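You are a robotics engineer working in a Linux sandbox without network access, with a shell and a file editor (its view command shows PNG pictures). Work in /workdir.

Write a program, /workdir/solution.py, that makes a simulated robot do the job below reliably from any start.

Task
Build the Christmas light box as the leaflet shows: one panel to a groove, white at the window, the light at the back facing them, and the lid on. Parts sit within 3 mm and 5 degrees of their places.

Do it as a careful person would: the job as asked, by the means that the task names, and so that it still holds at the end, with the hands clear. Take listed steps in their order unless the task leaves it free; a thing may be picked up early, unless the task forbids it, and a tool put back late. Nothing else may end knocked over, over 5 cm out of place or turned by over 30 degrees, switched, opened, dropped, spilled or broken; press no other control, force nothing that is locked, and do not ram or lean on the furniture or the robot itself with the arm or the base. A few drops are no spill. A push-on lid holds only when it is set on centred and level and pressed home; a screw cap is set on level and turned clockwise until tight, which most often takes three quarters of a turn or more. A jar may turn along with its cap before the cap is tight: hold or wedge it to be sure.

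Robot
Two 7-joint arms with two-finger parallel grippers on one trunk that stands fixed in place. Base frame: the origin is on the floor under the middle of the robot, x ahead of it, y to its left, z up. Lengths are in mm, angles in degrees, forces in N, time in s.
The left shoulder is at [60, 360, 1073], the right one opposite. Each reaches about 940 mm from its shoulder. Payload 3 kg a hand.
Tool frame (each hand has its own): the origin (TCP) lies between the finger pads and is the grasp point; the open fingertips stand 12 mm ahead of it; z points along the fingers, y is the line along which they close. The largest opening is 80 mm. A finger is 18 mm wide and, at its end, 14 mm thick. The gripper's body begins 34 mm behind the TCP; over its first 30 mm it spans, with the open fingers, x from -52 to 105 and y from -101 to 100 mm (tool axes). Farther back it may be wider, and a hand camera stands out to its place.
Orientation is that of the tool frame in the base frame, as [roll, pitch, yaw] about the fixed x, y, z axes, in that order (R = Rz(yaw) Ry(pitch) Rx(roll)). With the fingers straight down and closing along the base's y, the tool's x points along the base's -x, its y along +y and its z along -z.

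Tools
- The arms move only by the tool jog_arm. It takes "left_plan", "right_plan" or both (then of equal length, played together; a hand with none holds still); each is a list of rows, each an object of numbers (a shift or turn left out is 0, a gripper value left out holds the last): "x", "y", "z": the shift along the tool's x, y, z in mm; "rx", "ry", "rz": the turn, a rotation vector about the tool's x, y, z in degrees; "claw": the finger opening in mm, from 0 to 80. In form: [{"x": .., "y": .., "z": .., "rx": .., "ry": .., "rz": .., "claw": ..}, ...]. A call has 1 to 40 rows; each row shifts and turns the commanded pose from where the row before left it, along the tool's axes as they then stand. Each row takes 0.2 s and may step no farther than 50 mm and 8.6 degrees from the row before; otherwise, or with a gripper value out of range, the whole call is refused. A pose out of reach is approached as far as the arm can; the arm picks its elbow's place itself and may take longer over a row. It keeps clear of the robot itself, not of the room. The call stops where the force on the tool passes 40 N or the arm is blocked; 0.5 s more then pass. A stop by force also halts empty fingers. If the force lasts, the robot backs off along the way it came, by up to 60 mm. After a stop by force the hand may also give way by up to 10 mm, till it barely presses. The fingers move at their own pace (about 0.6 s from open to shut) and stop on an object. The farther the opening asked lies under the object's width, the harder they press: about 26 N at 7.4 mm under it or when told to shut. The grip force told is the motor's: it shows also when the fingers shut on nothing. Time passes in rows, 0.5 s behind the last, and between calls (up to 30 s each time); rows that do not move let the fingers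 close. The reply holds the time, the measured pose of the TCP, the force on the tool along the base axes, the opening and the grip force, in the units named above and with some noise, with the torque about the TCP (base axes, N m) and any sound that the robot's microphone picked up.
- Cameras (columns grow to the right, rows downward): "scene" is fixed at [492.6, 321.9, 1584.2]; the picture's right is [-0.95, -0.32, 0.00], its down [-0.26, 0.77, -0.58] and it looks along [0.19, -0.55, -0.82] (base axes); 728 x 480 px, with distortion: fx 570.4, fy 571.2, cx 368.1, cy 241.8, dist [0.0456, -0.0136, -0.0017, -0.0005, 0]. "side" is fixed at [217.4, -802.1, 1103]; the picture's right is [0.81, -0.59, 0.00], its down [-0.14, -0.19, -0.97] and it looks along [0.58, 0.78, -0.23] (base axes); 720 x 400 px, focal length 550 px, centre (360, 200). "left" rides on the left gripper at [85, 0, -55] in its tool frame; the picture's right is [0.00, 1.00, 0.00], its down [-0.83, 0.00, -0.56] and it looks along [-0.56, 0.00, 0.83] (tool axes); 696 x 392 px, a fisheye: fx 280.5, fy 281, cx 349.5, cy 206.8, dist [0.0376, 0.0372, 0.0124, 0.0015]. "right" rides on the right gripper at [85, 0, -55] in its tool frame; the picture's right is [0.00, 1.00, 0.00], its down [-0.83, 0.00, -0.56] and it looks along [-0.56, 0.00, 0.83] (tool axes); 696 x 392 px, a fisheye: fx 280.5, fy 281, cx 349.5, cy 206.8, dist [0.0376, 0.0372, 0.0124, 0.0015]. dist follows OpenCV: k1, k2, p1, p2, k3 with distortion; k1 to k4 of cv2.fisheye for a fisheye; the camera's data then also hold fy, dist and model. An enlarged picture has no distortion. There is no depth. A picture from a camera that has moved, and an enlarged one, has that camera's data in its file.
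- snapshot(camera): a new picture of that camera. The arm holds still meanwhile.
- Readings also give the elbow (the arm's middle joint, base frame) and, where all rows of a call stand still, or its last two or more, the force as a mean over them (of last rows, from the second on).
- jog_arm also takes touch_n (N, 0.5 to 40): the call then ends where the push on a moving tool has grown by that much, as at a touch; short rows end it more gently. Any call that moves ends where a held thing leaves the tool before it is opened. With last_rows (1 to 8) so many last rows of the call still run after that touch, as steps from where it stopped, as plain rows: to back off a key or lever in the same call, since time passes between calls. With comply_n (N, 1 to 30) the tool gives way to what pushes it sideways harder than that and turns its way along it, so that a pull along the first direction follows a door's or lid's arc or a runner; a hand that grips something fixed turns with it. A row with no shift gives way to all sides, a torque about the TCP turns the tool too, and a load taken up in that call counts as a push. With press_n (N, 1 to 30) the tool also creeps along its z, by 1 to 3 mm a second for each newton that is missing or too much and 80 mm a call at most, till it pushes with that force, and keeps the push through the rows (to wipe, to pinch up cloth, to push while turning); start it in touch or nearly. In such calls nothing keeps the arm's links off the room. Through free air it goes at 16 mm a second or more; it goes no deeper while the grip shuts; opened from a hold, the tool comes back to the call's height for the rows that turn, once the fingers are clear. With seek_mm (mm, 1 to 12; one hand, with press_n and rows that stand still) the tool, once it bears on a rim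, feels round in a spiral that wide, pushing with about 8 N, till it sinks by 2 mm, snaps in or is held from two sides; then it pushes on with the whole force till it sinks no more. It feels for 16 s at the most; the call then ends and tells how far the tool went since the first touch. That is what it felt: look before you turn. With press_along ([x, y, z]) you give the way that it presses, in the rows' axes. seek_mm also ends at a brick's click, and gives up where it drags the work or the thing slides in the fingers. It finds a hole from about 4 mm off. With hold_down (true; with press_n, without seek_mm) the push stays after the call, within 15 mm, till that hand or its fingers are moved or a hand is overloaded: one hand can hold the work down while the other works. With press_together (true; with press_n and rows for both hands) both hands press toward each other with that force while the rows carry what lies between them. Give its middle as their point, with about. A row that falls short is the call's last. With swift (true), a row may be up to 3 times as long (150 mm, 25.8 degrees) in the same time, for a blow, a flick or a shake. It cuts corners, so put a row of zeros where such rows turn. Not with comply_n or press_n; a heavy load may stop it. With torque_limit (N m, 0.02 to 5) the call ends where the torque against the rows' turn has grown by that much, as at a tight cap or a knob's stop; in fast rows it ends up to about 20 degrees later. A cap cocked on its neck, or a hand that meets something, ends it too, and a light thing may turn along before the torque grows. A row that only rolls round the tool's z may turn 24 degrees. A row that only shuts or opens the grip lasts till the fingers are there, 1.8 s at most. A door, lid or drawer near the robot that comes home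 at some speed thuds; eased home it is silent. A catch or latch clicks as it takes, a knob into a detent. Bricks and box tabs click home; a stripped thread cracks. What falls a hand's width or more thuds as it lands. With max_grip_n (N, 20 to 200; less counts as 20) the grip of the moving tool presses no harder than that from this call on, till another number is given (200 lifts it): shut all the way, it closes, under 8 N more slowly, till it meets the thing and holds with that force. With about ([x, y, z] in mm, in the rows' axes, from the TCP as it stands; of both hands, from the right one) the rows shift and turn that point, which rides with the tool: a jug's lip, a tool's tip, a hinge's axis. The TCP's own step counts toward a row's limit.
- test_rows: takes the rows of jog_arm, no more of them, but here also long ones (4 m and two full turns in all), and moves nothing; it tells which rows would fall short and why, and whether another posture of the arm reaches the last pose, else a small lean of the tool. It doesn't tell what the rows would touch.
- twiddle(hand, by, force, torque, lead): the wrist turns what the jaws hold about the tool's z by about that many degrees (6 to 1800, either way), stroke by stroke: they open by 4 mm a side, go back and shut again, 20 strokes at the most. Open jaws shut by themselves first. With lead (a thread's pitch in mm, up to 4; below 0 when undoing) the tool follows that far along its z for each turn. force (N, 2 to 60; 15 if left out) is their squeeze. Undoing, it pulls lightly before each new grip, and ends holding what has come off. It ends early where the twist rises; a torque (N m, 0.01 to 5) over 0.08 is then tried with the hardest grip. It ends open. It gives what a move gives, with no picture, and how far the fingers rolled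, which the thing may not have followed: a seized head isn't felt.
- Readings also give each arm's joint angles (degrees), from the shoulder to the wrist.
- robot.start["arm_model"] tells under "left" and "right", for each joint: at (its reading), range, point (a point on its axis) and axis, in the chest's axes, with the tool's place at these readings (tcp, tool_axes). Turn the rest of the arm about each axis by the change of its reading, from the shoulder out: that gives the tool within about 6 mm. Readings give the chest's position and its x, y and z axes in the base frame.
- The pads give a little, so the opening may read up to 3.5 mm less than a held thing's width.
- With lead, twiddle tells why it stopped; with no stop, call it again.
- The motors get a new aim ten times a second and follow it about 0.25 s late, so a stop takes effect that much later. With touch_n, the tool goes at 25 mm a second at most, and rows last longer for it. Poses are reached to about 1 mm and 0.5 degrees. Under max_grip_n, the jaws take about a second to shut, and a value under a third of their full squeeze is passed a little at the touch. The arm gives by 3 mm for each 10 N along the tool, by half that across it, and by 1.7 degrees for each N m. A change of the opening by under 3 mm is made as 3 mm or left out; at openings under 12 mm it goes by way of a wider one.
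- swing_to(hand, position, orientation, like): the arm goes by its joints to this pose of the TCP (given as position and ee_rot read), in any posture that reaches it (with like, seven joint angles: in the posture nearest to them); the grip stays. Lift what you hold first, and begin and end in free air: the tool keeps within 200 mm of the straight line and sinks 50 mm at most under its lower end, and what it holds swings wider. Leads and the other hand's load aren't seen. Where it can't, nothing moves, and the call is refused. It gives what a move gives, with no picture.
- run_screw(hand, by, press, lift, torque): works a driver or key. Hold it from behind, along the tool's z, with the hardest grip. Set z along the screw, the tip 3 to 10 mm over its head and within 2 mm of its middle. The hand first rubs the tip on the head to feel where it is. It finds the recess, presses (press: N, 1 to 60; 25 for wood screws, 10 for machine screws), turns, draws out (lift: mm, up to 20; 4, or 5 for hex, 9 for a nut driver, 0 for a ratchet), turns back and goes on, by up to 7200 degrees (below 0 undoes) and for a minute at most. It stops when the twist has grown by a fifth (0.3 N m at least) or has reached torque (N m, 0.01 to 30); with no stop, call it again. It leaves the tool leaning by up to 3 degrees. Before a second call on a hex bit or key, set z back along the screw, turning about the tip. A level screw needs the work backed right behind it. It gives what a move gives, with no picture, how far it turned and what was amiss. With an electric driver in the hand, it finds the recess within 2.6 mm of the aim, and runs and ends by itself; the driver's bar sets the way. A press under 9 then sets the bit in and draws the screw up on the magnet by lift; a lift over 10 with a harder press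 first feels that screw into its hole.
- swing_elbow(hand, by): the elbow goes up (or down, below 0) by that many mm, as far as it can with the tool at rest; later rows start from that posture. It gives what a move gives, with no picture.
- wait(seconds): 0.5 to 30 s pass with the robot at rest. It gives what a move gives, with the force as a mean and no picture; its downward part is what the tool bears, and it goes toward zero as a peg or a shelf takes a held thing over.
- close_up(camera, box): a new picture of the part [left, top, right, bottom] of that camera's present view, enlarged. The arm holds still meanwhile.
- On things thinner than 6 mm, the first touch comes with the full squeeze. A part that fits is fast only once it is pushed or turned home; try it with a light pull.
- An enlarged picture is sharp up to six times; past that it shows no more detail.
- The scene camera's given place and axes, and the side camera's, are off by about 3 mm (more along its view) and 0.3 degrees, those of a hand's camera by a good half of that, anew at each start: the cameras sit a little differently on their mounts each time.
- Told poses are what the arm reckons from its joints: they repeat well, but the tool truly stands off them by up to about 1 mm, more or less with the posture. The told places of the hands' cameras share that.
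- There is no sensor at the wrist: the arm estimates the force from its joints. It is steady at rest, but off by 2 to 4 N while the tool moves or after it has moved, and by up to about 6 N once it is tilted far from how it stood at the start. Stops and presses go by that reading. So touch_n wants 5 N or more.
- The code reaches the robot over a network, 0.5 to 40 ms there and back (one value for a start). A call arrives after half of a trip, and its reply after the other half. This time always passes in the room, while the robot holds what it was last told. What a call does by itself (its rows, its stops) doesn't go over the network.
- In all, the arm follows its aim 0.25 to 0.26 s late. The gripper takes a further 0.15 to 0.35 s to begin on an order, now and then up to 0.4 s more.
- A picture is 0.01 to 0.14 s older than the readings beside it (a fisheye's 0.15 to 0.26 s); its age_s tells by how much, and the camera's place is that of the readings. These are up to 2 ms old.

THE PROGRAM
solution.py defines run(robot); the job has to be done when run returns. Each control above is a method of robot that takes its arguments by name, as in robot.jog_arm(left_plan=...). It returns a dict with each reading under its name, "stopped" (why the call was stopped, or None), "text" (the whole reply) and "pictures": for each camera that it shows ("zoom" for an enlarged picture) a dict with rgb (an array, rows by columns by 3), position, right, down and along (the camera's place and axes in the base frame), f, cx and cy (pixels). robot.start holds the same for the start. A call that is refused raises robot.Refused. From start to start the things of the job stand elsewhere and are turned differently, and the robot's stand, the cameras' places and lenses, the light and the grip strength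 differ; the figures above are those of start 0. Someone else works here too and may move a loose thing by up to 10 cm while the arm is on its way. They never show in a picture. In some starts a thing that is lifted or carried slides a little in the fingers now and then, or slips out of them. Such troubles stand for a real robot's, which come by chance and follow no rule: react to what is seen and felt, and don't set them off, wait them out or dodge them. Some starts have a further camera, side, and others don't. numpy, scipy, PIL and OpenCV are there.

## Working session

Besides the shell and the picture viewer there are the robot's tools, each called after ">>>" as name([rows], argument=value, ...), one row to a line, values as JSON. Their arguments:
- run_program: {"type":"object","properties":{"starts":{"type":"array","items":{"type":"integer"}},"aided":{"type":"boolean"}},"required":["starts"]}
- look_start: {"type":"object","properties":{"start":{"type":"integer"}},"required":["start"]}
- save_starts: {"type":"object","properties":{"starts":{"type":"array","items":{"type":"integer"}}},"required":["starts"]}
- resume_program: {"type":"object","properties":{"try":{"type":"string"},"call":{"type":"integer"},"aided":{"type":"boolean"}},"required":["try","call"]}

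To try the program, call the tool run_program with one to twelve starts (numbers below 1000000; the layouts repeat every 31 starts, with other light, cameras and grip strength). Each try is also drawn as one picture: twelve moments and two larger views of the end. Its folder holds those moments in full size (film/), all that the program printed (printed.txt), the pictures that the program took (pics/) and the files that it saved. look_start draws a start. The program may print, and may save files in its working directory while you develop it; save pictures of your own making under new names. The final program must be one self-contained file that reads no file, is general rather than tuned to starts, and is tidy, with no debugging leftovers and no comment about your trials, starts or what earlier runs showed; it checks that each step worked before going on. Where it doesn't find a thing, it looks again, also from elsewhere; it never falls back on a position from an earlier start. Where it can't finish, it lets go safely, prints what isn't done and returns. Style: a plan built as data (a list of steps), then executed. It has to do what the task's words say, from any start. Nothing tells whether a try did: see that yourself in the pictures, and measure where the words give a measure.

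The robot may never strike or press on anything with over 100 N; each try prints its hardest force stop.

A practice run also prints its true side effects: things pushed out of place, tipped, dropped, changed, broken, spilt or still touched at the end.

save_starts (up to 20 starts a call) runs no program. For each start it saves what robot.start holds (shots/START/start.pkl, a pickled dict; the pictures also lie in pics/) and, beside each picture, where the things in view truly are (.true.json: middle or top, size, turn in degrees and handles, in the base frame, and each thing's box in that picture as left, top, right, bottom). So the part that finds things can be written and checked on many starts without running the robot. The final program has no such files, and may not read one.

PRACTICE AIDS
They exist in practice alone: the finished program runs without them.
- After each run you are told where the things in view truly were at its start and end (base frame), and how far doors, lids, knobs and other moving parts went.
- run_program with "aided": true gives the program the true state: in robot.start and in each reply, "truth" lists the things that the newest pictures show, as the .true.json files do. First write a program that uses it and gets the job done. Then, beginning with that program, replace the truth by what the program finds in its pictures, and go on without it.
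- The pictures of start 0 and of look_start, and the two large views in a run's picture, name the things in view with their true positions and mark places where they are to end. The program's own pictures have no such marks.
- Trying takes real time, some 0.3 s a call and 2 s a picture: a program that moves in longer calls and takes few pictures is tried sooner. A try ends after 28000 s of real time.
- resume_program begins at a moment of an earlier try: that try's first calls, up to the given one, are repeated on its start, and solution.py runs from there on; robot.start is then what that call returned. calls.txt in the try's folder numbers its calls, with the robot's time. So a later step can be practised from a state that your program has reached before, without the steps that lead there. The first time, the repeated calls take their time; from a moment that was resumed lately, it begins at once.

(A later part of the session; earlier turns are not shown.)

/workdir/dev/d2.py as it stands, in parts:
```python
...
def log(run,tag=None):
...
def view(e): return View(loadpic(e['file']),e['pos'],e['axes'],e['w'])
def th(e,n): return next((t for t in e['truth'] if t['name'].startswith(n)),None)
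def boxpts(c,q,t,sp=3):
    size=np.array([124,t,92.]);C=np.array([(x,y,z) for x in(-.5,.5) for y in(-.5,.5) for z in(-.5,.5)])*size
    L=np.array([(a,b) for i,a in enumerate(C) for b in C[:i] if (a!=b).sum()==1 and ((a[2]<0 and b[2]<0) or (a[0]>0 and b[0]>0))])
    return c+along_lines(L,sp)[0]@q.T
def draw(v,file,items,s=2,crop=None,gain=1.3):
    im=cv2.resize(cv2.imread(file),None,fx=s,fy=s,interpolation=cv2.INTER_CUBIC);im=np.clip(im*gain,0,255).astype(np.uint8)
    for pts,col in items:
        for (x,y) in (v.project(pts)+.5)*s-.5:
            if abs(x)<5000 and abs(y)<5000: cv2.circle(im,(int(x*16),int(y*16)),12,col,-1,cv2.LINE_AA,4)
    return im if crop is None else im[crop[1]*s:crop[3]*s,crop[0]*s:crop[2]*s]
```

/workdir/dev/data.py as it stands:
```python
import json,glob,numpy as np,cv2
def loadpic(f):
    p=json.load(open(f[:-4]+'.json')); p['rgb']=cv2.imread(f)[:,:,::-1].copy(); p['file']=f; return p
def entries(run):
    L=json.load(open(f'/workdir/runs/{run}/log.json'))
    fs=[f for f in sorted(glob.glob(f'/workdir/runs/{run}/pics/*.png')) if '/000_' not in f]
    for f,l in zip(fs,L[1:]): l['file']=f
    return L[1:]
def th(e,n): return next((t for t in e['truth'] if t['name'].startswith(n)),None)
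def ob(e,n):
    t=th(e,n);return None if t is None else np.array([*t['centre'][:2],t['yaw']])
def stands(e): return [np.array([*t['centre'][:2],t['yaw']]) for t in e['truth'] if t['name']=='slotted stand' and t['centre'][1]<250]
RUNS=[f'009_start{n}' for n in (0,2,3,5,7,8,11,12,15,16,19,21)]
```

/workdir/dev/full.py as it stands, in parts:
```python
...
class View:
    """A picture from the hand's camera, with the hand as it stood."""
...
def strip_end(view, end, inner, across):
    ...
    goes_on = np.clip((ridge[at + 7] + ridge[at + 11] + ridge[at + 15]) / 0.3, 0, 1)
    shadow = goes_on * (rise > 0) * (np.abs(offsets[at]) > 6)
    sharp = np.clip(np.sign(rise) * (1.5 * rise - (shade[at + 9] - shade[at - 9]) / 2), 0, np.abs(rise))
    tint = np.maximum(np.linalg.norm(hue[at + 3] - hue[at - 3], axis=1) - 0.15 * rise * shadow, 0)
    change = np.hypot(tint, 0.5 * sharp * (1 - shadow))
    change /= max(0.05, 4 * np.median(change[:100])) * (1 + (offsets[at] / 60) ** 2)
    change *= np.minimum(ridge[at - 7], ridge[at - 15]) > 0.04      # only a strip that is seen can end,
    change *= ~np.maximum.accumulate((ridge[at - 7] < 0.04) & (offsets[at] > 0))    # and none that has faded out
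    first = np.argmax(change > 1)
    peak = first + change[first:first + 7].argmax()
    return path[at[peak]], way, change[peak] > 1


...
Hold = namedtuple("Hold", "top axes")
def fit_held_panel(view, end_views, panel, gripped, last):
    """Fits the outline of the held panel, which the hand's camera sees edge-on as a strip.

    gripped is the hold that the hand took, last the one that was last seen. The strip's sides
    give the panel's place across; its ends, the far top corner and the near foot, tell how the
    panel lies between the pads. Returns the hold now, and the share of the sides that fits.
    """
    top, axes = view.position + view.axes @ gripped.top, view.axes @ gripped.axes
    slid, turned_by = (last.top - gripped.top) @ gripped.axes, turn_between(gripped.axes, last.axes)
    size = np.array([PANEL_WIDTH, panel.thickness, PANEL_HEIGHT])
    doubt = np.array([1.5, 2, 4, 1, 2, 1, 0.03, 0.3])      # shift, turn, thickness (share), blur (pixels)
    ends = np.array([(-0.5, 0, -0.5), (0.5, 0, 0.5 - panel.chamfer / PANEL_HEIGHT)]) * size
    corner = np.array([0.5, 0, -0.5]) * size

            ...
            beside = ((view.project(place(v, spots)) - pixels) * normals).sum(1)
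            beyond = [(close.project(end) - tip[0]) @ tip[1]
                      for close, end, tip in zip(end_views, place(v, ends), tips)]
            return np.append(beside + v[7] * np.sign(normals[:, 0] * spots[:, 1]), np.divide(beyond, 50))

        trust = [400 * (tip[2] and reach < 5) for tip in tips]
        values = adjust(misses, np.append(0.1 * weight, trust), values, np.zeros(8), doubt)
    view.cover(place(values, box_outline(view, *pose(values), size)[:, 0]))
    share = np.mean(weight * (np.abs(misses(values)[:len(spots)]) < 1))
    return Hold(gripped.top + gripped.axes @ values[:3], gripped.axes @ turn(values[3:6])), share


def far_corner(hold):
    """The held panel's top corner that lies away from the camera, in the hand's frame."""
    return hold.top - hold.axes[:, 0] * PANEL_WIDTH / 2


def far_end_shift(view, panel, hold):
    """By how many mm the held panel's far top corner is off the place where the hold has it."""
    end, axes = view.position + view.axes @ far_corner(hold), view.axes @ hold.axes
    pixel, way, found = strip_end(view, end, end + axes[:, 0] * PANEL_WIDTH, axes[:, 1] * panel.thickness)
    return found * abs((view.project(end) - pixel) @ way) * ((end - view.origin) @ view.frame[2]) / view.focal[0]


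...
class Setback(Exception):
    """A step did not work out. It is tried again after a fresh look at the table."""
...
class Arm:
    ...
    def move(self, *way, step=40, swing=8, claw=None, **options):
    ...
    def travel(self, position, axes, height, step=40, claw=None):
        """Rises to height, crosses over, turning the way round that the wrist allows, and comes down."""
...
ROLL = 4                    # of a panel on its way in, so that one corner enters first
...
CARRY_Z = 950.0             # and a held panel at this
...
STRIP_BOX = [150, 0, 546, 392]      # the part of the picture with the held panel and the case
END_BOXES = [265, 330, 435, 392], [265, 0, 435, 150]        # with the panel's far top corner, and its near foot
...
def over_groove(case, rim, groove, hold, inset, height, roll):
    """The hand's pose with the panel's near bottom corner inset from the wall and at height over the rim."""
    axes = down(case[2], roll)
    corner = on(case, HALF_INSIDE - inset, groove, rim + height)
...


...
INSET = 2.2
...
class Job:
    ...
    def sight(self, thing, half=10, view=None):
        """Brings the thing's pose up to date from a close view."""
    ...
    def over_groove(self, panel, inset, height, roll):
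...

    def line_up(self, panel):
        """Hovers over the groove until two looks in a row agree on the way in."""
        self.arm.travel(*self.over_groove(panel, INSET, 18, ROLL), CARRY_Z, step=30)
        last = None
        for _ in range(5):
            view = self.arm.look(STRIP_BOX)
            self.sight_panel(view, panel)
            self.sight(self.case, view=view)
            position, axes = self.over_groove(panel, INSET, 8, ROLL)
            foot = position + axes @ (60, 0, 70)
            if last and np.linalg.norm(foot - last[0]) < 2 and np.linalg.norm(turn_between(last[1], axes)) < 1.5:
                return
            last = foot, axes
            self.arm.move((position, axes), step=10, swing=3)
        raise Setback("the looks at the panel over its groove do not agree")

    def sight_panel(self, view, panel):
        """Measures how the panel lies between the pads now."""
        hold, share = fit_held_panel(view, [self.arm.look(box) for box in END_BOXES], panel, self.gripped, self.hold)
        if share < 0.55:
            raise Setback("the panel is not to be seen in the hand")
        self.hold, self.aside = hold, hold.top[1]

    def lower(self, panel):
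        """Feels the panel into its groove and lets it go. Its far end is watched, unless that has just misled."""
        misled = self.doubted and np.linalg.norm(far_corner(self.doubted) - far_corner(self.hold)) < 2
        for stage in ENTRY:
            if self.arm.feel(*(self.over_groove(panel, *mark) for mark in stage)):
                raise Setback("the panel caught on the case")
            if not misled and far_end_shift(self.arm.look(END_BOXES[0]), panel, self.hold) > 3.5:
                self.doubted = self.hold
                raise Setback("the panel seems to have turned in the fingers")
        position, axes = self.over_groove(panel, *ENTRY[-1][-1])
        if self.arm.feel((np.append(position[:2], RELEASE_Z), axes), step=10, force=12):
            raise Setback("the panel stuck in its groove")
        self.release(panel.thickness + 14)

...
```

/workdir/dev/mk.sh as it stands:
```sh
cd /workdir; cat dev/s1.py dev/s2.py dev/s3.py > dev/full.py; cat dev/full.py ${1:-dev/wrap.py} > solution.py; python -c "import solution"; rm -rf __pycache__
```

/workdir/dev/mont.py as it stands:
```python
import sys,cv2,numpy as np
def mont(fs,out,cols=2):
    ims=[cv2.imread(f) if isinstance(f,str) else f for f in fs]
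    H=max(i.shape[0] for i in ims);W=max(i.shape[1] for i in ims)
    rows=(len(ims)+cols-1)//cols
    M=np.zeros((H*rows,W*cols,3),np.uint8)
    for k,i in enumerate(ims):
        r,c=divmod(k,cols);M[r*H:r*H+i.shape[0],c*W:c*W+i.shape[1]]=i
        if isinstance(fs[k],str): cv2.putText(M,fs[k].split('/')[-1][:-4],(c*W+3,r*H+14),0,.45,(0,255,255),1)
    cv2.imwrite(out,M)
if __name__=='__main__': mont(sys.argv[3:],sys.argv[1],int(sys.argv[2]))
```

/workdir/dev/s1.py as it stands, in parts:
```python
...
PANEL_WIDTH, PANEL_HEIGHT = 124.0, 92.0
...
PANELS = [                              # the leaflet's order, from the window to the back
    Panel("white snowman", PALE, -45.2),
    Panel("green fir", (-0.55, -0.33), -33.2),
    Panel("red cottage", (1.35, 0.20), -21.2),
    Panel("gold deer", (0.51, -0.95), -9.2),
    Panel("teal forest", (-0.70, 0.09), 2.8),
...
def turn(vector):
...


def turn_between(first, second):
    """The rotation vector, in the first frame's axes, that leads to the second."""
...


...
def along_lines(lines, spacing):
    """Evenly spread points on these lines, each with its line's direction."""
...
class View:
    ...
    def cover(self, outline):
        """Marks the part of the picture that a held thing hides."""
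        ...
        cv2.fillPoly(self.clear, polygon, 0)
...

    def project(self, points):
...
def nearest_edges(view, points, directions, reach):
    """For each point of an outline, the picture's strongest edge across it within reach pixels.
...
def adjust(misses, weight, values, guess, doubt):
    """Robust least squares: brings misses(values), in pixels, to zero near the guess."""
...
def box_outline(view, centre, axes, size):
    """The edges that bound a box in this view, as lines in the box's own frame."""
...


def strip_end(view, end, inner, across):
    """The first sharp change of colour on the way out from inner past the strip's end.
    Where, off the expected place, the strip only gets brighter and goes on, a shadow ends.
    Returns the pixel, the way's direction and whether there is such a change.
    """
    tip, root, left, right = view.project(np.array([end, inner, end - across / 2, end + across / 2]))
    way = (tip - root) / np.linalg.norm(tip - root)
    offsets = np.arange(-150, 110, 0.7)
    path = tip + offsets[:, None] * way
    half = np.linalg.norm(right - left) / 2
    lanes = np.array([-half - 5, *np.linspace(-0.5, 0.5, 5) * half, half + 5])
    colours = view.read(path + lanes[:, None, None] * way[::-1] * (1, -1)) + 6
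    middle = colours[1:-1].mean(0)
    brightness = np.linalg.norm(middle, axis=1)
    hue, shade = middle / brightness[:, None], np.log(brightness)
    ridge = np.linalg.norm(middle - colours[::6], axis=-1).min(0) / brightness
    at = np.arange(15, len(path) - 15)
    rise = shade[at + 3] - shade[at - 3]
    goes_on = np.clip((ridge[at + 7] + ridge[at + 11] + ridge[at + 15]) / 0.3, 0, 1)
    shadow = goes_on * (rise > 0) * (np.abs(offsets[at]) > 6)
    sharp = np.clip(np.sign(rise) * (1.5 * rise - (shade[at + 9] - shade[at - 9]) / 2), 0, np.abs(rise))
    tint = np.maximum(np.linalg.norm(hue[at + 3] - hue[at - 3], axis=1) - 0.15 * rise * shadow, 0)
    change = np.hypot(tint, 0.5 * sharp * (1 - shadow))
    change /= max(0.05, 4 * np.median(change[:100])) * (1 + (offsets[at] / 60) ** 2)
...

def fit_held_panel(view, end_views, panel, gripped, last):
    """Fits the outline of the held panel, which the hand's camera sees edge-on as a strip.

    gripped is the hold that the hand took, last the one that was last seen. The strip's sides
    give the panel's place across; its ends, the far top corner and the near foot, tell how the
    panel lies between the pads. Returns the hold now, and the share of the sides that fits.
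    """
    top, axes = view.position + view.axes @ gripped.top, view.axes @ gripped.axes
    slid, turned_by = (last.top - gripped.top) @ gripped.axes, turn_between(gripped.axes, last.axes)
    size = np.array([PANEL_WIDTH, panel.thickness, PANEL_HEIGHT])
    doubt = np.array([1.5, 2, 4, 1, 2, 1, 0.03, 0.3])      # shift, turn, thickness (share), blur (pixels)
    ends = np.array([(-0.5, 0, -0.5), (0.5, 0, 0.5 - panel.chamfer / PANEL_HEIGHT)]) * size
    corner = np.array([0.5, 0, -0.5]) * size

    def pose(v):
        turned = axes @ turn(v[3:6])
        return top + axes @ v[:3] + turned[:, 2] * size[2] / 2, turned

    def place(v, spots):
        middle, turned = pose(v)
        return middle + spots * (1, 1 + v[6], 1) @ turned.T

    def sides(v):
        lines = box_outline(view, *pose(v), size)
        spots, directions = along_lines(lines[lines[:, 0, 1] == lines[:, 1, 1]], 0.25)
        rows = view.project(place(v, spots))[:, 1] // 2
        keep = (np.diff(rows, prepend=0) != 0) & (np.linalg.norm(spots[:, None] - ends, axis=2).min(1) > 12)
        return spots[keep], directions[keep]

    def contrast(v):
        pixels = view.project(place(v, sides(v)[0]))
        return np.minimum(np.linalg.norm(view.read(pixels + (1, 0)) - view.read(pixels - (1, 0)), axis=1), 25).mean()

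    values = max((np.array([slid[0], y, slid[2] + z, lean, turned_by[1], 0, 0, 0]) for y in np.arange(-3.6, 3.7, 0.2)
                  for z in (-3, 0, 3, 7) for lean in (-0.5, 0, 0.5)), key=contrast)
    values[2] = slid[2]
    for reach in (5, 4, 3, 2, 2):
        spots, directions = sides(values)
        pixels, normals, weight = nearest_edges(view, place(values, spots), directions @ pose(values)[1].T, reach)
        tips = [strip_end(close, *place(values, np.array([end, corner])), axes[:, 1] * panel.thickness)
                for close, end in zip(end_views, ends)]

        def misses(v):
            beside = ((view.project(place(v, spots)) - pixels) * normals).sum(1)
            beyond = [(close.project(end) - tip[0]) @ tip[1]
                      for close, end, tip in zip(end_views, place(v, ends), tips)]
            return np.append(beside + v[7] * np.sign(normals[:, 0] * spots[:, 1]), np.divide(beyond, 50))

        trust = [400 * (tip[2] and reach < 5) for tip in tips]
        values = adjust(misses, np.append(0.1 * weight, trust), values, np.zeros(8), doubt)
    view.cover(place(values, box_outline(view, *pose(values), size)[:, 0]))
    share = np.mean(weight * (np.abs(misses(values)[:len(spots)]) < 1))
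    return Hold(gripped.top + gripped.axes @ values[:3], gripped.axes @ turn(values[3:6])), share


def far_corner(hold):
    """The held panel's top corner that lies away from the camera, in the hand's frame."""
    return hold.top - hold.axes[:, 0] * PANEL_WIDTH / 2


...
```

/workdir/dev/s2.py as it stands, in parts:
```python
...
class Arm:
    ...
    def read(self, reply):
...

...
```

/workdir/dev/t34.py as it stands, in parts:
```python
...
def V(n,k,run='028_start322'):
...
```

View /workdir/w/a.png

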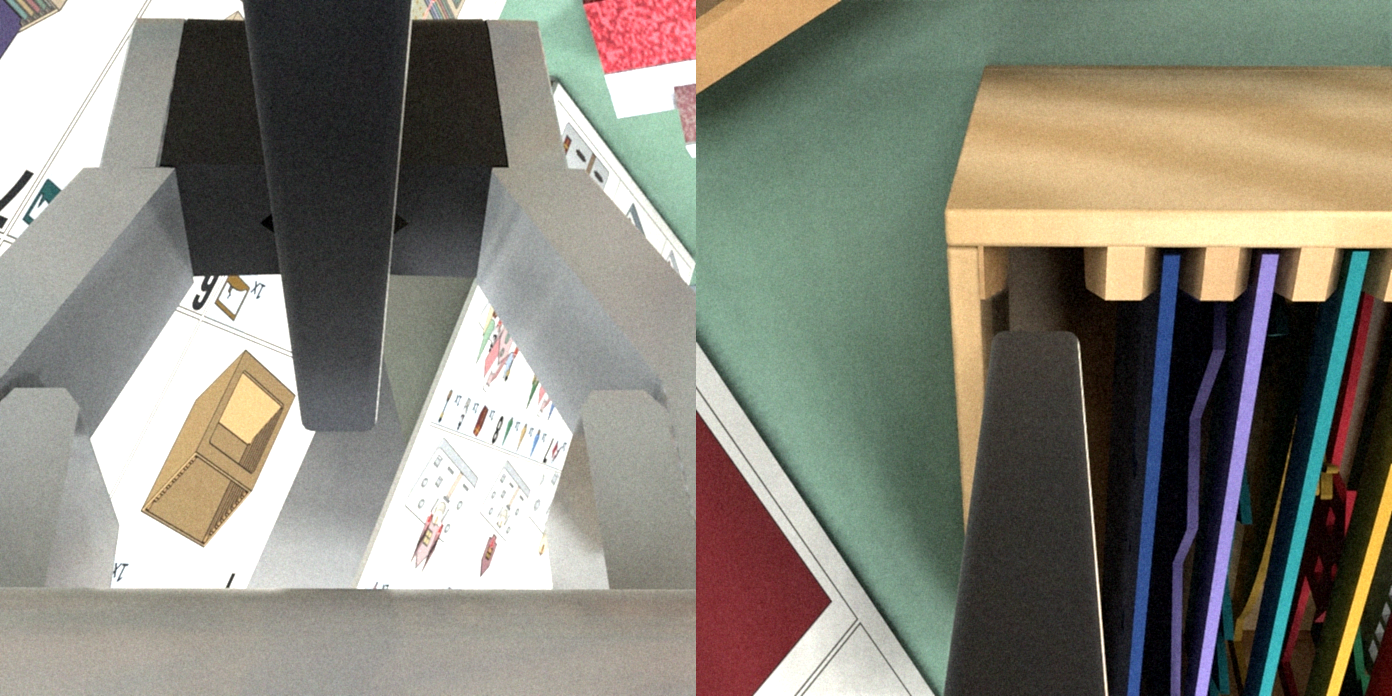

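```bash
cd /workdir; nproc; cat > dev/t36.py <<'E'
"""regression of fit_held_panel: python t36.py module"""
import sys;sys.path.insert(0,'/workdir/dev')
import os;os.environ['OMP_NUM_THREADS']='1';os.environ['OPENBLAS_NUM_THREADS']='1'
from d2 import *
import importlib,pickle,multiprocessing as mp
M=importlib.import_module(sys.argv[1]);cv2.setNumThreads(1)
def H(x): return M.Hold(*map(np.array,x))
def work(run):
    try: L=log(run)
    except Exception as x: return []
    looks={e['call']:e for e in L if e['tag']=='look'};out=[]
    for e in L:
        if e['tag']=='held' and 'gripped' in e and 'last' in e:
            c=e['call']
            if not all(k in looks and looks[k]['file'] and 'zoom' in looks[k]['file'] for k in(c-2,c-1,c)): continue
            vs=[M.View(loadpic(looks[k]['file']),looks[k]['pos'],looks[k]['axes'],looks[k]['w']) for k in(c-2,c-1,c)]
            P=next(p for p in M.PANELS if p.name==e['name']);last=[]
            a=M.adjust
            def adj(*x): r=a(*x);last.append(r);return r
            M.adjust=adj
            h,s=M.fit_held_panel(vs[0],vs[1:],P,H(e['gripped']),H(e['last']));M.adjust=a
            q=e['axes']@h.axes;cen=e['pos']+e['axes']@h.top+46*q[:,2];t=th(e,'light panel' if P.name=='light' else P.name)
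            err=None if t is None else np.append((cen-t['centre'])@q,np.degrees(np.arccos(-q[2,2]))-t['tilt'])
            out.append(dict(run=run,call=c,name=P.name,share=float(s),err=err,thick=last[-1][6],cen=cen,q=q))
        if e['tag']=='far':
            P=next(p for p in M.PANELS if p.name==e['name']);l=looks[e['call']]
            if l['file']: out.append(dict(run=run,call=e['call'],name=P.name,far=float(M.far_end_shift(M.View(loadpic(l['file']),l['pos'],l['axes'],l['w']),P,H(e['hold'])))))
    return out
if __name__=='__main__':
    runs=[d.split('/')[-1] for d in sorted(glob.glob('/workdir/runs/*')) if os.path.exists(d+'/log.json') and int(d.split('/')[-1][:3])>=int(sys.argv[2])]
    with mp.Pool() as p: R=sum(p.map(work,runs,1),[])
    pickle.dump(R,open(f'/workdir/w/reg_{sys.argv[1]}.pkl','wb'))
    F=[r for r in R if 'far' in r];R=[r for r in R if 'share' in r]
    print(len(R),'fits',len(F),'far; far>2.5:',[(r['run'],r['call'],r['name'][:5],round(r['far'],1)) for r in F if r['far']>2.5])
    for P in M.PANELS:
        S=[r for r in R if r['name']==P.name];E=np.array([r['err'] for r in S if r['err'] is not None])
        print(P.name[:6],len(S),'share',np.percentile([r['share'] for r in S],[0,1,5,50])*100,'thick%',np.percentile([r['thick'] for r in S],[0,1,50,99,100])*100,'sd',E.std(0),'max',np.abs(E).max(0))
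    for r in R:
        if r['share']<.7 or abs(r['thick'])>.08 or (r['err'] is not None and (np.abs(r['err'])>(3.5,3,5,2)).any()): print(r['run'],r['call'],r['name'],round(r['share'],2),r['err'],round(r['thick'],2))
E
time python dev/t36.py full_v2 15
```

```text
2
1069 fits 1566 far; far>2.5: [('019_start126', 74, 'green', 11.5), ('019_start136', 43, 'white', 2.9), ('027_start57', 258, 'blue ', 5.7)]
white  166 share [81.3 82.6 86.  95.8] thick% [-0.2 -0.2  0.5  1.3  1.5] sd [2.2 1.1 1.8 0.3] max [4.8 3.6 4.2 1.2]
green  137 share [71.  73.9 79.4 91.8] thick% [-0.5 -0.5  0.   0.7  0.9] sd [1.8 1.2 1.7 0.4] max [4.4 3.4 4.3 1.8]
red co 132 share [84.9 86.2 88.8 98.3] thick% [-0.5 -0.4  0.3  0.8  0.9] sd [1.8 1.2 1.7 0.4] max [4.8 3.4 4.3 1.6]
gold d 133 share [82.1 82.6 87.  98.5] thick% [-0.2 -0.2  0.7  1.4  1.5] sd [1.9 1.3 1.6 0.3] max [4.2 3.6 4.  1.6]
teal f 125 share [81.9 82.8 88.1 97.2] thick% [-0.3 -0.3  0.4  1.   1.1] sd [1.9 1.2 1.6 0.3] max [4.4 3.1 3.9 1.6]
purple 124 share [81.6 86.1 87.8 97.4] thick% [-0.  -0.   0.8  1.3  1.3] sd [1.9 1.2 1.6 0.3] max [4.4 3.5 4.2 1. ]
blue s 128 share [73.9 80.8 84.  94.3] thick% [-0.3 -0.2  0.3  0.7  0.8] sd [1.9 1.1 1.6 0.3] max [4.7 3.4 4.3 1.4]
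light 124 share [72.5 75.3 78.3 89.1] thick% [-6.1 -3.7 -2.6 -0.9 -0.9] sd [1.9 1.1 1.7 0.3] max [4.7 3.3 5.7 1.1]
018_start124 33 white snowman 0.97 [ 3.7 -1.3 -2.1  0.3] 0.01
018_start124 105 gold deer 0.92 [ 3.6 -1.5 -1.1  1.6] -0.0
018_start124 129 teal forest 0.97 [ 3.6 -1.7 -1.6  0.9] -0.0
018_start124 153 purple mountain 0.95 [ 3.6 -1.5 -1.4  0.3] 0.0
018_start124 205 light 0.89 [ 3.6 -1.2 -1.3 -0. ] -0.03
018_start139 53 white snowman 0.86 [-0.8  3.2 -1.9  0.2] 0.0
018_start139 105 red cottage 0.89 [-0.8  3.4 -1.6 -0. ] 0.0
018_start139 125 gold deer 0.89 [-1.2  3.5 -2.1  0.2] 0.0
018_start139 129 gold deer 0.87 [-0.9  3.6 -1.  -0.2] 0.0
018_start139 177 purple mountain 0.88 [-1.   3.  -1.9  0.2] 0.0
018_start139 197 blue sky 0.83 [-0.8  3.4 -1.3  0.7] 0.0
018_start139 201 blue sky 0.84 [-0.6  3.  -2.1 -0. ] 0.0
018_start143 152 gold deer 0.94 [ 3.5 -0.7 -3.8  0.1] -0.0
019_start126 96 green fir 0.77 [-1.3  3.1  3.2  1. ] -0.0
019_start129 118 gold deer 0.99 [ 3.7 -1.7 -1.7 -0. ] -0.0
019_start129 186 blue sky 0.92 [ 3.5 -1.2 -2.3  0.3] -0.0
019_start129 210 light 0.83 [ 3.5 -1.6 -2.4 -0.3] -0.02
019_start136 103 white snowman 0.94 [-3.6  1.4  1.2  0.2] 0.0
019_start136 267 light 0.91 [-3.9  1.   3.3  0. ] -0.01
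019_start136 271 light 0.92 [-3.7  1.2  2.8 -0. ] -0.02
019_start138 44 white snowman 0.97 [-3.7 -0.8  1.2 -0. ] 0.01
019_start138 72 green fir 0.94 [-3.8 -0.5  0.4  0.2] 0.0
019_start138 92 red cottage 1.0 [-3.9 -0.5  1.3  0.1] 0.0
019_start138 96 red cottage 1.0 [-4.1  0.1  0.7  0.2] 0.0
019_start138 140 teal forest 1.0 [-3.8 -0.2  1.4 -0. ] 0.0
019_start138 164 purple mountain 0.98 [-3.7 -0.7  1.4  0.3] 0.01
019_start138 192 blue sky 0.96 [-3.6 -0.9  1.1 -0.1] 0.0
019_start138 212 light 0.94 [-3.9 -0.5  1.   0.1] -0.03
019_start145 37 white snowman 0.98 [ 3.9  0.3 -3.1 -0. ] 0.0
019_start145 41 white snowman 0.97 [ 3.9 -0.2 -3.8  0.4] 0.0
019_start145 76 white snowman 0.97 [ 3.7  0.5 -3.3  0.5] 0.0
019_start145 100 white snowman 0.97 [ 3.9  0.5 -2.7 -0.1] 0.0
019_start145 164 white snowman 0.98 [ 3.6 -0.3 -3.8  0.3] 0.0
019_start145 168 white snowman 0.97 [ 3.5 -0.1 -3.3  0.8] 0.0
019_start145 192 white snowman 0.96 [ 3.6 -0.2 -3.4  0.2] 0.0
019_start145 196 white snowman 0.97 [ 3.8 -0.2 -3.2  0.8] 0.0
019_start145 200 white snowman 0.97 [ 3.8 -0.3 -3.7  1. ] 0.0
019_start145 224 white snowman 0.96 [ 3.7  0.1 -2.9 -0.2] 0.0
019_start145 232 white snowman 0.98 [ 3.7  0.2 -3.3 -0.1] 0.0
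020_start136 111 gold deer 0.98 [-3.6  1.5  1.5 -0.1] 0.0
020_start136 203 light 0.86 [-3.5  1.3  2.   0.3] -0.02
020_start136 207 light 0.9 [-3.6  1.9  2.2  0.1] -0.02
020_start145 81 red cottage 1.0 [ 3.6  0.3 -2.8  0.3] 0.0
020_start171 125 gold deer 0.89 [-2.4  3.   0.8  0. ] 0.0
020_start171 129 gold deer 0.93 [-1.8  3.2  0.5 -0.1] -0.0
020_start171 225 light 0.89 [-2.4  3.   1.7  0.1] -0.03
024_start197 72 white snowman 0.95 [-4.  -1.   2.  -0.2] 0.01
024_start197 76 white snowman 0.95 [-3.6 -0.3  2.4 -0.1] 0.01
024_start197 96 green fir 0.96 [-3.9 -0.8  2.3 -0. ] 0.0
024_start197 100 green fir 0.96 [-3.6 -0.3  2.2 -0.1] 0.0
024_start197 124 red cottage 1.0 [-3.9 -0.7  2.4 -0.3] 0.0
024_start197 144 gold deer 0.99 [-3.6  0.2  2.3  0.1] 0.01
024_start197 168 teal forest 0.98 [-3.8 -0.7  2.7 -0.1] 0.0
024_start197 172 teal forest 0.97 [-4.  -0.7  2.2  0. ] 0.0
024_start197 192 purple mountain 0.96 [-4.  -0.4  2.   0.5] 0.01
024_start197 216 blue sky 0.98 [-4.2 -0.1  2.6  0.4] 0.0
024_start197 220 blue sky 0.97 [-3.8 -0.3  2.1 -0.2] 0.0
024_start197 240 light 0.86 [-3.7 -0.5  1.9  0.1] -0.02
024_start197 244 light 0.88 [-3.8 -0.3  2.   0.1] -0.03
027_start233 289 light 0.93 [-3.8 -0.1  0.5 -0.5] -0.01
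027_start25 127 gold deer 0.89 [-1.9  3.3  3.5  0.2] 0.0
027_start25 147 teal forest 0.86 [-1.7  3.1  3.7  0.3] 0.0
027_start25 223 light 0.97 [-2.6  2.5  5.7  0.6] -0.01
027_start55 55 white snowman 0.86 [ 0.9 -3.6 -1.9 -0.4] 0.0
027_start55 79 green fir 0.9 [ 1.2 -3.4 -1.9 -0.2] 0.0
027_start55 99 red cottage 0.9 [ 0.4 -3.1 -2.1  0.3] 0.0
027_start55 127 gold deer 0.87 [ 0.4 -3.3 -1.8  0.1] 0.0
027_start55 147 teal forest 0.91 [ 0.8 -3.1 -1.9  0.4] 0.0
027_start55 171 purple mountain 0.82 [ 0.6 -3.5 -1.6  0.3] 0.0
027_start55 175 purple mountain 0.89 [ 0.2 -3.4 -2.  -0.2] 0.0
027_start55 219 light 0.87 [-0.1 -3.3 -2.   0.3] -0.03
027_start87 81 white snowman 0.98 [-4.8 -0.2 -0.9  0.9] 0.01
027_start87 85 white snowman 0.98 [-4.7 -0.6  0.1  0.2] 0.01
027_start87 105 green fir 0.94 [-4.4 -0.6 -0.1 -0. ] -0.0
027_start87 109 green fir 0.95 [-4.1 -0.  -0.3  0.1] -0.0
027_start87 129 red cottage 1.0 [-4.6 -0.9 -0.   0.2] 0.0
027_start87 133 red cottage 1.0 [-4.8 -0.9 -0.9  0.8] -0.0
027_start87 153 gold deer 0.99 [-4.2 -0.6 -0.5  0.1] 0.01
027_start87 157 gold deer 0.98 [-3.8 -1.1 -0.5  0.8] 0.01
027_start87 177 teal forest 0.97 [-4.2 -0.4 -0.1  0.7] 0.0
027_start87 181 teal forest 0.97 [-4.4 -0.1  0.4  1. ] 0.01
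027_start87 201 purple mountain 0.96 [-3.9 -0.4  0.2  0.4] 0.01
027_start87 205 purple mountain 0.97 [-4.4 -0.2  0.2  0.9] 0.01
027_start87 225 blue sky 0.95 [-4.7 -0.8  0.1  0.7] 0.0
027_start87 229 blue sky 0.95 [-4.4 -0.9 -0.   0.9] 0.0
027_start87 249 light 0.87 [-4.1 -0.4  0.2  0.5] -0.03
027_start87 253 light 0.83 [-4.7 -0.1  0.3  1.1] -0.03
real	3m16.536s
user	6m14.146s
sys	0m4.237s
```

```bash
cd /workdir; python - <<'E'
import re
s=open('dev/s1.py').read()
s=s.replace("*np.linspace(-0.5, 0.5, 5) * half, half + 5])","*np.linspace(-0.5, 0.5, 13) * half, half + 5])").replace("colours[::6]","colours[[0, -1]]")
a=s.index("def fit_held_panel");b=s.index("def far_corner")
new='''def fit_held_panel(view, end_views, panel, gripped, last):
    """Fits the outline of the held panel, which the hand's camera sees edge-on as a strip.

    gripped is the hold that the hand took, last the one that was last seen. The strip's sides
    give the panel's place across; its ends, the far top corner and the near foot, tell how the
    panel lies between the pads. Returns the hold now, or None if no outline fits well.
    """
    top, axes = view.position + view.axes @ gripped.top, view.axes @ gripped.axes
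    size = np.array([PANEL_WIDTH, panel.thickness, PANEL_HEIGHT])
    doubt = np.array([1.5, 2, 4, 1, 2, 1, 0.03, 0.3])      # shift, turn, thickness (share), blur (pixels)
    ends = np.array([(-0.5, 0, -0.5), (0.5, 0, 0.5 - panel.chamfer / PANEL_HEIGHT)]) * size
    corner = np.array([0.5, 0, -0.5]) * size

    def pose(v):
        turned = axes @ turn(v[3:6])
        return top + axes @ v[:3] + turned[:, 2] * size[2] / 2, turned

    def place(v, spots):
        middle, turned = pose(v)
        return middle + spots * (1, 1 + v[6], 1) @ turned.T

    def sides(v):
        lines = box_outline(view, *pose(v), size)
        spots, directions = along_lines(lines[lines[:, 0, 1] == lines[:, 1, 1]], 0.25)
        rows = view.project(place(v, spots))[:, 1] // 2
        keep = (np.diff(rows, prepend=0) != 0) & (np.linalg.norm(spots[:, None] - ends, axis=2).min(1) > 12)
        return spots[keep], directions[keep]

    def contrast(v):
        pixels = view.project(place(v, sides(v)[0]))
        return np.minimum(np.linalg.norm(view.read(pixels + (1, 0)) - view.read(pixels - (1, 0)), axis=1), 25).mean()

    def fit_from(along, lower, roll):
        values = max((np.array([along, y, lower + z, lean, roll, 0, 0, 0]) for y in np.arange(-3.6, 3.7, 0.2)
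                      for z in (-3, 0, 3, 7) for lean in (-0.5, 0, 0.5)), key=contrast)
        values[2] = lower
        for reach in (5, 4, 3, 2, 2):
            spots, directions = sides(values)
            pixels, normals, weight = nearest_edges(view, place(values, spots), directions @ pose(values)[1].T, reach)
            tips = [strip_end(close, *place(values, np.array([end, corner])), axes[:, 1] * panel.thickness)
                    for close, end in zip(end_views, ends)]

            def misses(v):
                beside = ((view.project(place(v, spots)) - pixels) * normals).sum(1)
                beyond = [(close.project(end) - tip[0]) @ tip[1]
                          for close, end, tip in zip(end_views, place(v, ends), tips)]
                return np.append(beside + v[7] * np.sign(normals[:, 0] * spots[:, 1]), np.divide(beyond, 50))

            trust = [400 * (tip[2] and reach < 5) for tip in tips]
            values = adjust(misses, np.append(0.1 * weight, trust), values, np.zeros(8), doubt)
        return values, np.mean(weight * (np.abs(misses(values)[:len(spots)]) < 1))

    slid = (last.top - gripped.top) @ gripped.axes
    as_last_seen = slid[0], slid[2], turn_between(gripped.axes, last.axes)[1]
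    for start in (as_last_seen, *product((0, -8, 8), (0, -6, 6), (0, -6, 6))):
        values, share = fit_from(*start)
        if share > 0.66 and abs(values[6]) < 0.08:
            view.cover(place(values, box_outline(view, *pose(values), size)[:, 0]))
            return Hold(gripped.top + gripped.axes @ values[:3], gripped.axes @ turn(values[3:6]))
    return None


'''
open('dev/s1_new.py','w').write(s[:a]+new+s[b:])
E
cat dev/s1_new.py dev/s2.py > dev/cand.py
cat > dev/t37.py <<'E'
import sys;sys.path.insert(0,'/workdir/dev')
from t34 import *
import cand,importlib
src=open('/workdir/dev/cand.py').read().replace("        if share > 0.66 and","        print('    ',np.round(start,1).tolist(),np.round(values,2).tolist(),round(float(share),2))\n        if share > 0.66 and")
exec(src,cand.__dict__)
ims=[]
for seq in ([(229,230,231),(233,234,236),(254,255,256),(273,274,275)],[(327,328,329),(339,340,341),(386,387,388)]):
    last=G
    for ns in seq:
        vs=[V(n,k) for k,n in enumerate(ns)];print(ns)
        hold=cand.fit_held_panel(vs[0][0],[v[0] for v in vs[1:]],PANELS[-1],G,last)
        if hold is None: continue
        last=hold
        v=vs[0][0];q=v.axes@hold.axes;c=v.position+v.axes@hold.top+46*q[:,2]
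        ims.append(draw(v,vs[0][1],[(boxpts(c,q,10,5),(0,0,255))],1,(250,120,450,696),2.2))
mont(ims,'/workdir/w/a.png',7)
E
python dev/t37.py
```

```text
(229, 230, 231)
     [0.0, 0.0, 0.0] [4.15, -1.31, -6.18, -0.07, 2.89, 0.17, -0.17, -0.39] 0.64
     [0, 0, 0] [4.15, -1.31, -6.18, -0.07, 2.89, 0.17, -0.17, -0.39] 0.64
     [0, 0, -6] [4.0, -1.29, -6.29, -0.14, 3.01, 0.15, -0.17, -0.43] 0.67
     [0, 0, 6] [1.97, -1.45, 0.78, -0.01, 3.74, -0.3, -0.0, 0.01] 0.64
     [0, -6, 0] [3.58, -1.44, -6.79, -1.14, 3.46, -0.14, -0.12, -0.36] 0.38
     [0, -6, -6] [4.0, -1.29, -6.43, -0.41, 3.03, 0.1, -0.18, -0.47] 0.63
     [0, -6, 6] [0.93, -1.79, -3.79, -0.34, 5.26, -0.26, -0.0, -0.01] 0.47
     [0, 6, 0] [-0.32, -0.79, 4.24, 0.12, 5.01, -0.43, -0.04, -0.12] 0.59
     [0, 6, -6] [3.93, -1.24, -6.48, -0.03, 3.12, 0.11, -0.17, -0.39] 0.62
     [0, 6, 6] [1.39, -1.23, 1.9, 0.03, 4.02, -0.34, -0.02, -0.03] 0.64
     [-8, 0, 0] [3.91, -1.26, -6.44, -0.17, 3.1, 0.11, -0.17, -0.44] 0.66
     [-8, 0, -6] [3.92, -1.26, -6.45, -0.15, 3.08, 0.11, -0.17, -0.44] 0.66
     [-8, 0, 6] [3.87, -1.23, -6.49, -0.03, 3.14, 0.1, -0.17, -0.39] 0.61
     [-8, -6, 0] [3.79, -1.24, -6.51, -0.04, 3.22, 0.1, -0.17, -0.4] 0.61
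     [-8, -6, -6] [3.82, -1.25, -6.49, -0.34, 3.16, 0.06, -0.18, -0.46] 0.6
     [-8, -6, 6] [1.93, -1.55, -7.87, -1.1, 4.7, 0.09, -0.14, -0.37] 0.42
     [-8, 6, 0] [3.84, -1.25, -6.49, -0.19, 3.15, 0.1, -0.17, -0.45] 0.67
     [-8, 6, -6] [5.88, -1.41, -5.01, -0.22, 1.46, -0.16, -0.12, -0.35] 0.68
     [-8, 6, 6] [-0.9, -1.02, 2.48, -0.31, 5.73, -0.38, -0.06, -0.13] 0.59
     [8, 0, 0] [3.92, -1.51, 1.34, 0.46, 2.15, -0.04, 0.01, 0.1] 0.49
     [8, 0, -6] [1.3, -1.18, 2.29, 0.05, 4.02, -0.38, -0.02, -0.02] 0.62
     [8, 0, 6] [3.51, -1.87, -1.19, -0.07, 2.89, -0.3, 0.04, 0.09] 0.57
     [8, -6, 0] [5.74, -2.21, -5.34, -0.25, 1.73, -0.09, 0.01, 0.02] 0.56
     [8, -6, -6] [6.81, -1.42, -4.39, 0.05, 0.72, -0.14, -0.09, -0.36] 0.63
     [8, -6, 6] [5.28, -2.78, -7.41, -0.55, 2.44, -0.12, 0.06, 0.15] 0.53
     [8, 6, 0] [3.33, -0.66, 4.43, -0.6, 2.17, 0.43, 0.02, 0.06] 0.38
     [8, 6, -6] [1.41, -0.5, 7.45, -0.63, 3.16, -0.26, -0.02, -0.07] 0.45
     [8, 6, 6] [4.36, -1.58, 1.2, -0.37, 1.82, 0.05, 0.02, 0.14] 0.5
(233, 234, 236)
     [0.0, 0.0, 0.0] [-0.35, -1.62, -2.11, -0.63, -0.39, 0.18, -0.03, -0.14] 0.87
(254, 255, 256)
     [-0.3, -2.1, -0.4] [-0.46, -1.5, -2.43, -0.43, 0.08, 0.15, -0.03, -0.1] 0.69
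(273, 274, 275)
     [-0.5, -2.4, 0.1] [-0.48, -1.58, -2.13, -0.59, -0.12, 0.15, -0.03, -0.11] 0.82
(327, 328, 329)
     [0.0, 0.0, 0.0] [-0.97, -1.2, -2.16, 0.2, -1.39, -0.5, -0.01, 0.01] 0.61
     [0, 0, 0] [-0.97, -1.2, -2.16, 0.2, -1.39, -0.5, -0.01, 0.01] 0.61
     [0, 0, -6] [-0.33, -1.53, -7.87, -0.46, -7.09, -0.07, -0.04, -0.17] 0.8
(339, 340, 341)
     [-0.3, -7.9, -7.1] [-0.51, -1.51, -7.83, -0.4, -6.93, -0.07, -0.04, -0.18] 0.81
(386, 387, 388)
     [-0.5, -7.8, -6.9] [-0.48, -1.64, -9.14, -0.52, -8.4, 0.1, -0.04, -0.14] 0.76
```

```bash
cd /workdir; cat > dev/t38.py <<'E'
import sys;sys.path.insert(0,'/workdir/dev')
from t34 import *
import cand
src=open('/workdir/dev/cand.py').read().replace("    first = np.argmax(change > 1)","    DBG.append(dict(locals()))\n    first = np.argmax(change > 1)")
cand.DBG=[];exec(src,cand.__dict__)
vs=[V(n,k) for k,n in enumerate((229,230,231))]
try: cand.fit_held_panel(vs[0][0],[v[0] for v in vs[1:]],PANELS[-1],G,G)
except Exception as x: print(x)
d=cand.DBG[3];at=d['at'];np.set_printoptions(precision=2)
for i in range(0,len(at),2):
    y=d['path'][at[i]][1]
    if 312<y<350: print(round(y,1),round(d['offsets'][at[i]],1),d['middle'][at[i]].round(1),*(round(float(d[k][i]),2) for k in('rise','goes_on','shadow','sharp','tint','change')),round(float(d['ridge'][at[i]]),2))
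print(np.median(np.hypot(d['tint'],.5*d['sharp'])[:100]))
E
python dev/t38.py
```

```text
349.1 -20.5 [37.5 34.6 31.4] 0.02 1.0 1.0 0.02 0.0 0.0 0.21
347.7 -19.1 [37.6 34.8 31.5] 0.01 1.0 1.0 0.01 0.0 0.05 0.23
346.3 -17.7 [37.5 34.4 31.3] -0.02 1.0 0.0 0.02 0.01 0.18 0.22
344.9 -16.3 [37.2 34.2 31.3] 0.0 1.0 1.0 0.0 0.01 0.27 0.23
343.5 -14.9 [36.9 34.3 31.5] 0.0 1.0 1.0 0.0 0.02 0.28 0.22
342.1 -13.5 [37.1 34.9 32.3] 0.0 1.0 1.0 0.0 0.01 0.18 0.17
340.7 -12.1 [36.7 34.7 31.4] -0.0 1.0 0.0 0.0 0.01 0.18 0.2
339.3 -10.7 [36.9 34.8 31.4] 0.01 1.0 1.0 0.01 0.0 0.06 0.23
337.9 -9.3 [37.4 35.  31.9] 0.01 1.0 1.0 0.01 0.0 0.02 0.19
336.5 -7.9 [37.3 35.1 31.8] 0.01 1.0 1.0 0.0 0.0 0.08 0.17
335.1 -6.5 [37.3 35.  31.4] -0.01 1.0 0.0 0.01 0.01 0.27 0.17
333.7 -5.1 [37.6 35.  31.3] 0.01 0.99 0.0 0.01 0.01 0.27 0.14
332.3 -3.7 [37.7 34.9 31.1] 0.01 1.0 0.0 0.01 0.03 0.54 0.14
330.9 -2.3 [38.8 35.3 31.3] -0.01 1.0 0.0 0.0 0.04 0.76 0.11
329.5 -0.9 [39.2 34.8 30. ] -0.01 1.0 0.0 0.0 0.04 0.8 0.09
328.1 0.5 [39.1 34.5 29.1] -0.03 1.0 0.0 0.03 0.02 0.55 0.08
326.7 1.9 [39.2 34.6 29. ] -0.03 1.0 0.0 0.01 0.01 0.18 0.09
325.3 3.3 [38.4 33.7 28.4] -0.02 1.0 0.0 0.01 0.01 0.13 0.13
323.9 4.7 [38.3 33.6 28.6] -0.03 1.0 0.0 0.0 0.0 0.08 0.12
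322.5 6.1 [38.1 33.3 28.5] -0.02 1.0 0.0 0.0 0.0 0.1 0.1
321.1 7.5 [37.5 33.  27.8] -0.02 1.0 0.0 0.0 0.01 0.16 0.16
319.7 8.9 [37.6 33.3 27.8] -0.03 1.0 0.0 0.0 0.01 0.15 0.17
318.3 10.3 [37.3 32.8 27.4] -0.05 1.0 0.0 0.04 0.0 0.37 0.15
316.9 11.7 [36.4 31.8 26.7] -0.05 1.0 0.0 0.04 0.01 0.36 0.16
315.5 13.1 [35.7 31.1 26.4] -0.03 1.0 0.0 0.0 0.0 0.06 0.13
314.1 14.5 [35.8 31.4 26.5] -0.01 1.0 0.0 0.0 0.0 0.08 0.12
312.7 15.9 [35.9 31.6 26.4] -0.02 1.0 0.0 0.0 0.01 0.11 0.16
0.008976471
```

```bash
cd /workdir; python - <<'E'
s=open('dev/s1_new.py').read()
s=s.replace("*np.linspace(-0.5, 0.5, 13) * half, half + 5])","*np.linspace(-0.5, 0.5, 5) * half, half + 5])").replace("colours[[0, -1]]","colours[::6]")
a=s.index("        return values, np.mean(weight");b=s.index("def far_corner")
s=s[:a]+'''        share = np.mean(weight * (np.abs(misses(values)[:len(spots)]) < 1))
        return values, share * (abs(values[6]) < 0.08)      # a false end shows as a wrong thickness

    slid, fits = (last.top - gripped.top) @ gripped.axes, []
    for start in (slid[0], slid[2], turn_between(gripped.axes, last.axes)[1]), (0, 0, 0), (0, 0, -6), (0, 0, 6):
        fits.append(fit_from(*start))
        if fits[-1][1] > 0.75:
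            break
    values, share = max(fits, key=lambda fit: fit[1])
    view.cover(place(values, box_outline(view, *pose(values), size)[:, 0]))
    return Hold(gripped.top + gripped.axes @ values[:3], gripped.axes @ turn(values[3:6])), share


'''+s[b:]
s=s.replace("Returns the hold now, or None if no outline fits well.","Returns the hold now, and the share of the sides that fits.")
open('dev/s1.py','w').write(s)
t=open('dev/s3.py').read()
a=t.index("    def line_up(self");b=t.index("    def lower(self")
t=t[:a]+'''    def line_up(self, panel):
        """Hovers over the groove until two looks in a row agree on the way in."""
        self.arm.travel(*self.over_groove(panel, INSET, 18, ROLL), CARRY_Z, step=30)
        last = None
        for look in range(1, 7):
            view = self.arm.look(STRIP_BOX)
            if not self.sight_panel(view, panel):       # from another place it shows against another background
                self.arm.move(self.over_groove(panel, -2 * look, 20 + 2 * look, ROLL), step=10, swing=3)
                last = None
                continue
            self.sight(self.case, view=view)
            position, axes = self.over_groove(panel, INSET, 8, ROLL)
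            foot = position + axes @ (60, 0, 70)
            if last and np.linalg.norm(foot - last[0]) < 2 and np.linalg.norm(turn_between(last[1], axes)) < 1.5:
                return
            last = foot, axes
            self.arm.move((position, axes), step=10, swing=3)
        raise Setback("the looks at the panel over its groove do not agree")

    def sight_panel(self, view, panel):
        """Measures how the panel lies between the pads now; tells whether it was clearly seen."""
        hold, share = fit_held_panel(view, [self.arm.look(box) for box in END_BOXES], panel, self.gripped, self.hold)
        if share > 0.65:
            self.hold, self.aside = hold, hold.top[1]
        return share > 0.65

'''+t[b:]
open('dev/s3.py','w').write(t)
E
sh dev/mk.sh; awk 'length>120' dev/full.py; python dev/t34.py; sed -i "s/(3.5,3,5,2)/(5,4,6,2)/" dev/t36.py; python dev/t36.py full 15
```

```text
(229, 230, 231) [ 2.  -1.4  0.7] [-0.   3.7 -0.3] 0.63
(233, 234, 236) [-0.2 -1.6 -2.2] [-0.6 -0.4  0.2] 0.86
(254, 255, 256) [-0.4 -1.6 -2.3] [-0.5 -0.   0.2] 0.78
(273, 274, 275) [-0.5 -1.6 -2.1] [-0.6 -0.1  0.1] 0.82
(327, 328, 329) [-2.3 -1.6 -7. ] [-0.6 -7.8  0. ] 0.72
(331, 332, 333) [-2.4 -1.5 -8.1] [-0.7 -6.6  0. ] 0.87
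(335, 336, 337) [-1.5 -1.5 -8. ] [-0.5 -6.8  0. ] 0.85
(339, 340, 341) [-1.4 -1.5 -8. ] [-0.5 -6.7 -0. ] 0.85
(359, 360, 361) [-0.6 -1.7 -8.9] [-0.5 -8.6  0.1] 0.75
(363, 364, 365) [-1.5 -1.5 -8. ] [-0.5 -6.8  0. ] 0.85
(367, 368, 369) [-1.3 -1.5 -8. ] [-0.5 -6.8 -0. ] 0.85
(386, 387, 388) [-0.4 -1.6 -9. ] [-0.5 -8.5  0.1] 0.76
1069 fits 1566 far; far>2.5: [('019_start126', 74, 'green', 11.5), ('019_start136', 43, 'white', 2.9), ('027_start57', 258, 'blue ', 5.7)]
white  166 share [81.3 82.6 86.  95.8] thick% [-0.2 -0.2  0.5  1.3  1.5] sd [2.2 1.1 1.8 0.3] max [4.8 3.6 4.2 1.2]
green  137 share [72.6 76.1 80.1 91.8] thick% [-0.5 -0.5  0.   0.7  0.9] sd [1.8 1.2 1.7 0.4] max [4.4 3.4 4.3 1.8]
red co 132 share [84.9 86.2 88.8 98.3] thick% [-0.5 -0.4  0.3  0.8  0.9] sd [1.8 1.2 1.7 0.4] max [4.8 3.4 4.3 1.6]
gold d 133 share [82.1 82.6 87.  98.5] thick% [-0.2 -0.2  0.7  1.4  1.5] sd [1.9 1.3 1.6 0.3] max [4.2 3.6 4.  1.6]
teal f 125 share [81.9 82.8 88.1 97.2] thick% [-0.3 -0.3  0.4  1.   1.1] sd [1.9 1.2 1.6 0.3] max [4.4 3.1 3.9 1.6]
purple 124 share [81.6 86.1 87.8 97.4] thick% [-0.  -0.   0.8  1.3  1.3] sd [1.9 1.2 1.6 0.3] max [4.4 3.5 4.2 1. ]
blue s 128 share [73.9 80.8 84.  94.3] thick% [-0.3 -0.2  0.3  0.7  0.8] sd [1.9 1.1 1.6 0.3] max [4.7 3.4 4.3 1.4]
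light 124 share [75.  76.5 78.9 89.1] thick% [-6.1 -3.7 -2.7 -0.9 -0.9] sd [1.9 1.1 1.7 0.3] max [4.7 3.3 5.7 1.1]
```

```bash
cd /workdir; python - <<'E'
t=open('dev/s3.py').read()
a=t.index("    def line_up(self");b=t.index("    def lower(self")
t=t[:a]+'''    def line_up(self, panel):
        """Hovers over the groove until two looks in a row agree on the way in."""
        self.arm.travel(*self.over_groove(panel, INSET, 18, ROLL), CARRY_Z, step=30)
        last = None
        for look in range(6):
            view, end_views = self.arm.look(STRIP_BOX), [self.arm.look(box) for box in END_BOXES]
            hold, share = fit_held_panel(view, end_views, panel, self.gripped, self.hold)
            if share < 0.68 - 0.02 * look:      # from another place it shows against another background
                self.arm.move(self.over_groove(panel, -2 - 2 * look, 22 + 2 * look, ROLL), step=10, swing=3)
                last = None
                continue
            self.hold, self.aside = hold, hold.top[1]
            self.sight(self.case, view=view)
            position, axes = self.over_groove(panel, INSET, 8, ROLL)
            foot = position + axes @ (60, 0, 70)
            if last and np.linalg.norm(foot - last[0]) < 2 and np.linalg.norm(turn_between(last[1], axes)) < 1.5:
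                return
            last = foot, axes
            self.arm.move((position, axes), step=10, swing=3)
        raise Setback("the looks at the panel over its groove do not agree")

'''+t[b:]
open('dev/s3.py','w').write(t)
E
sh dev/mk.sh; awk 'length>120' dev/full.py
```

```text
(no output)
```

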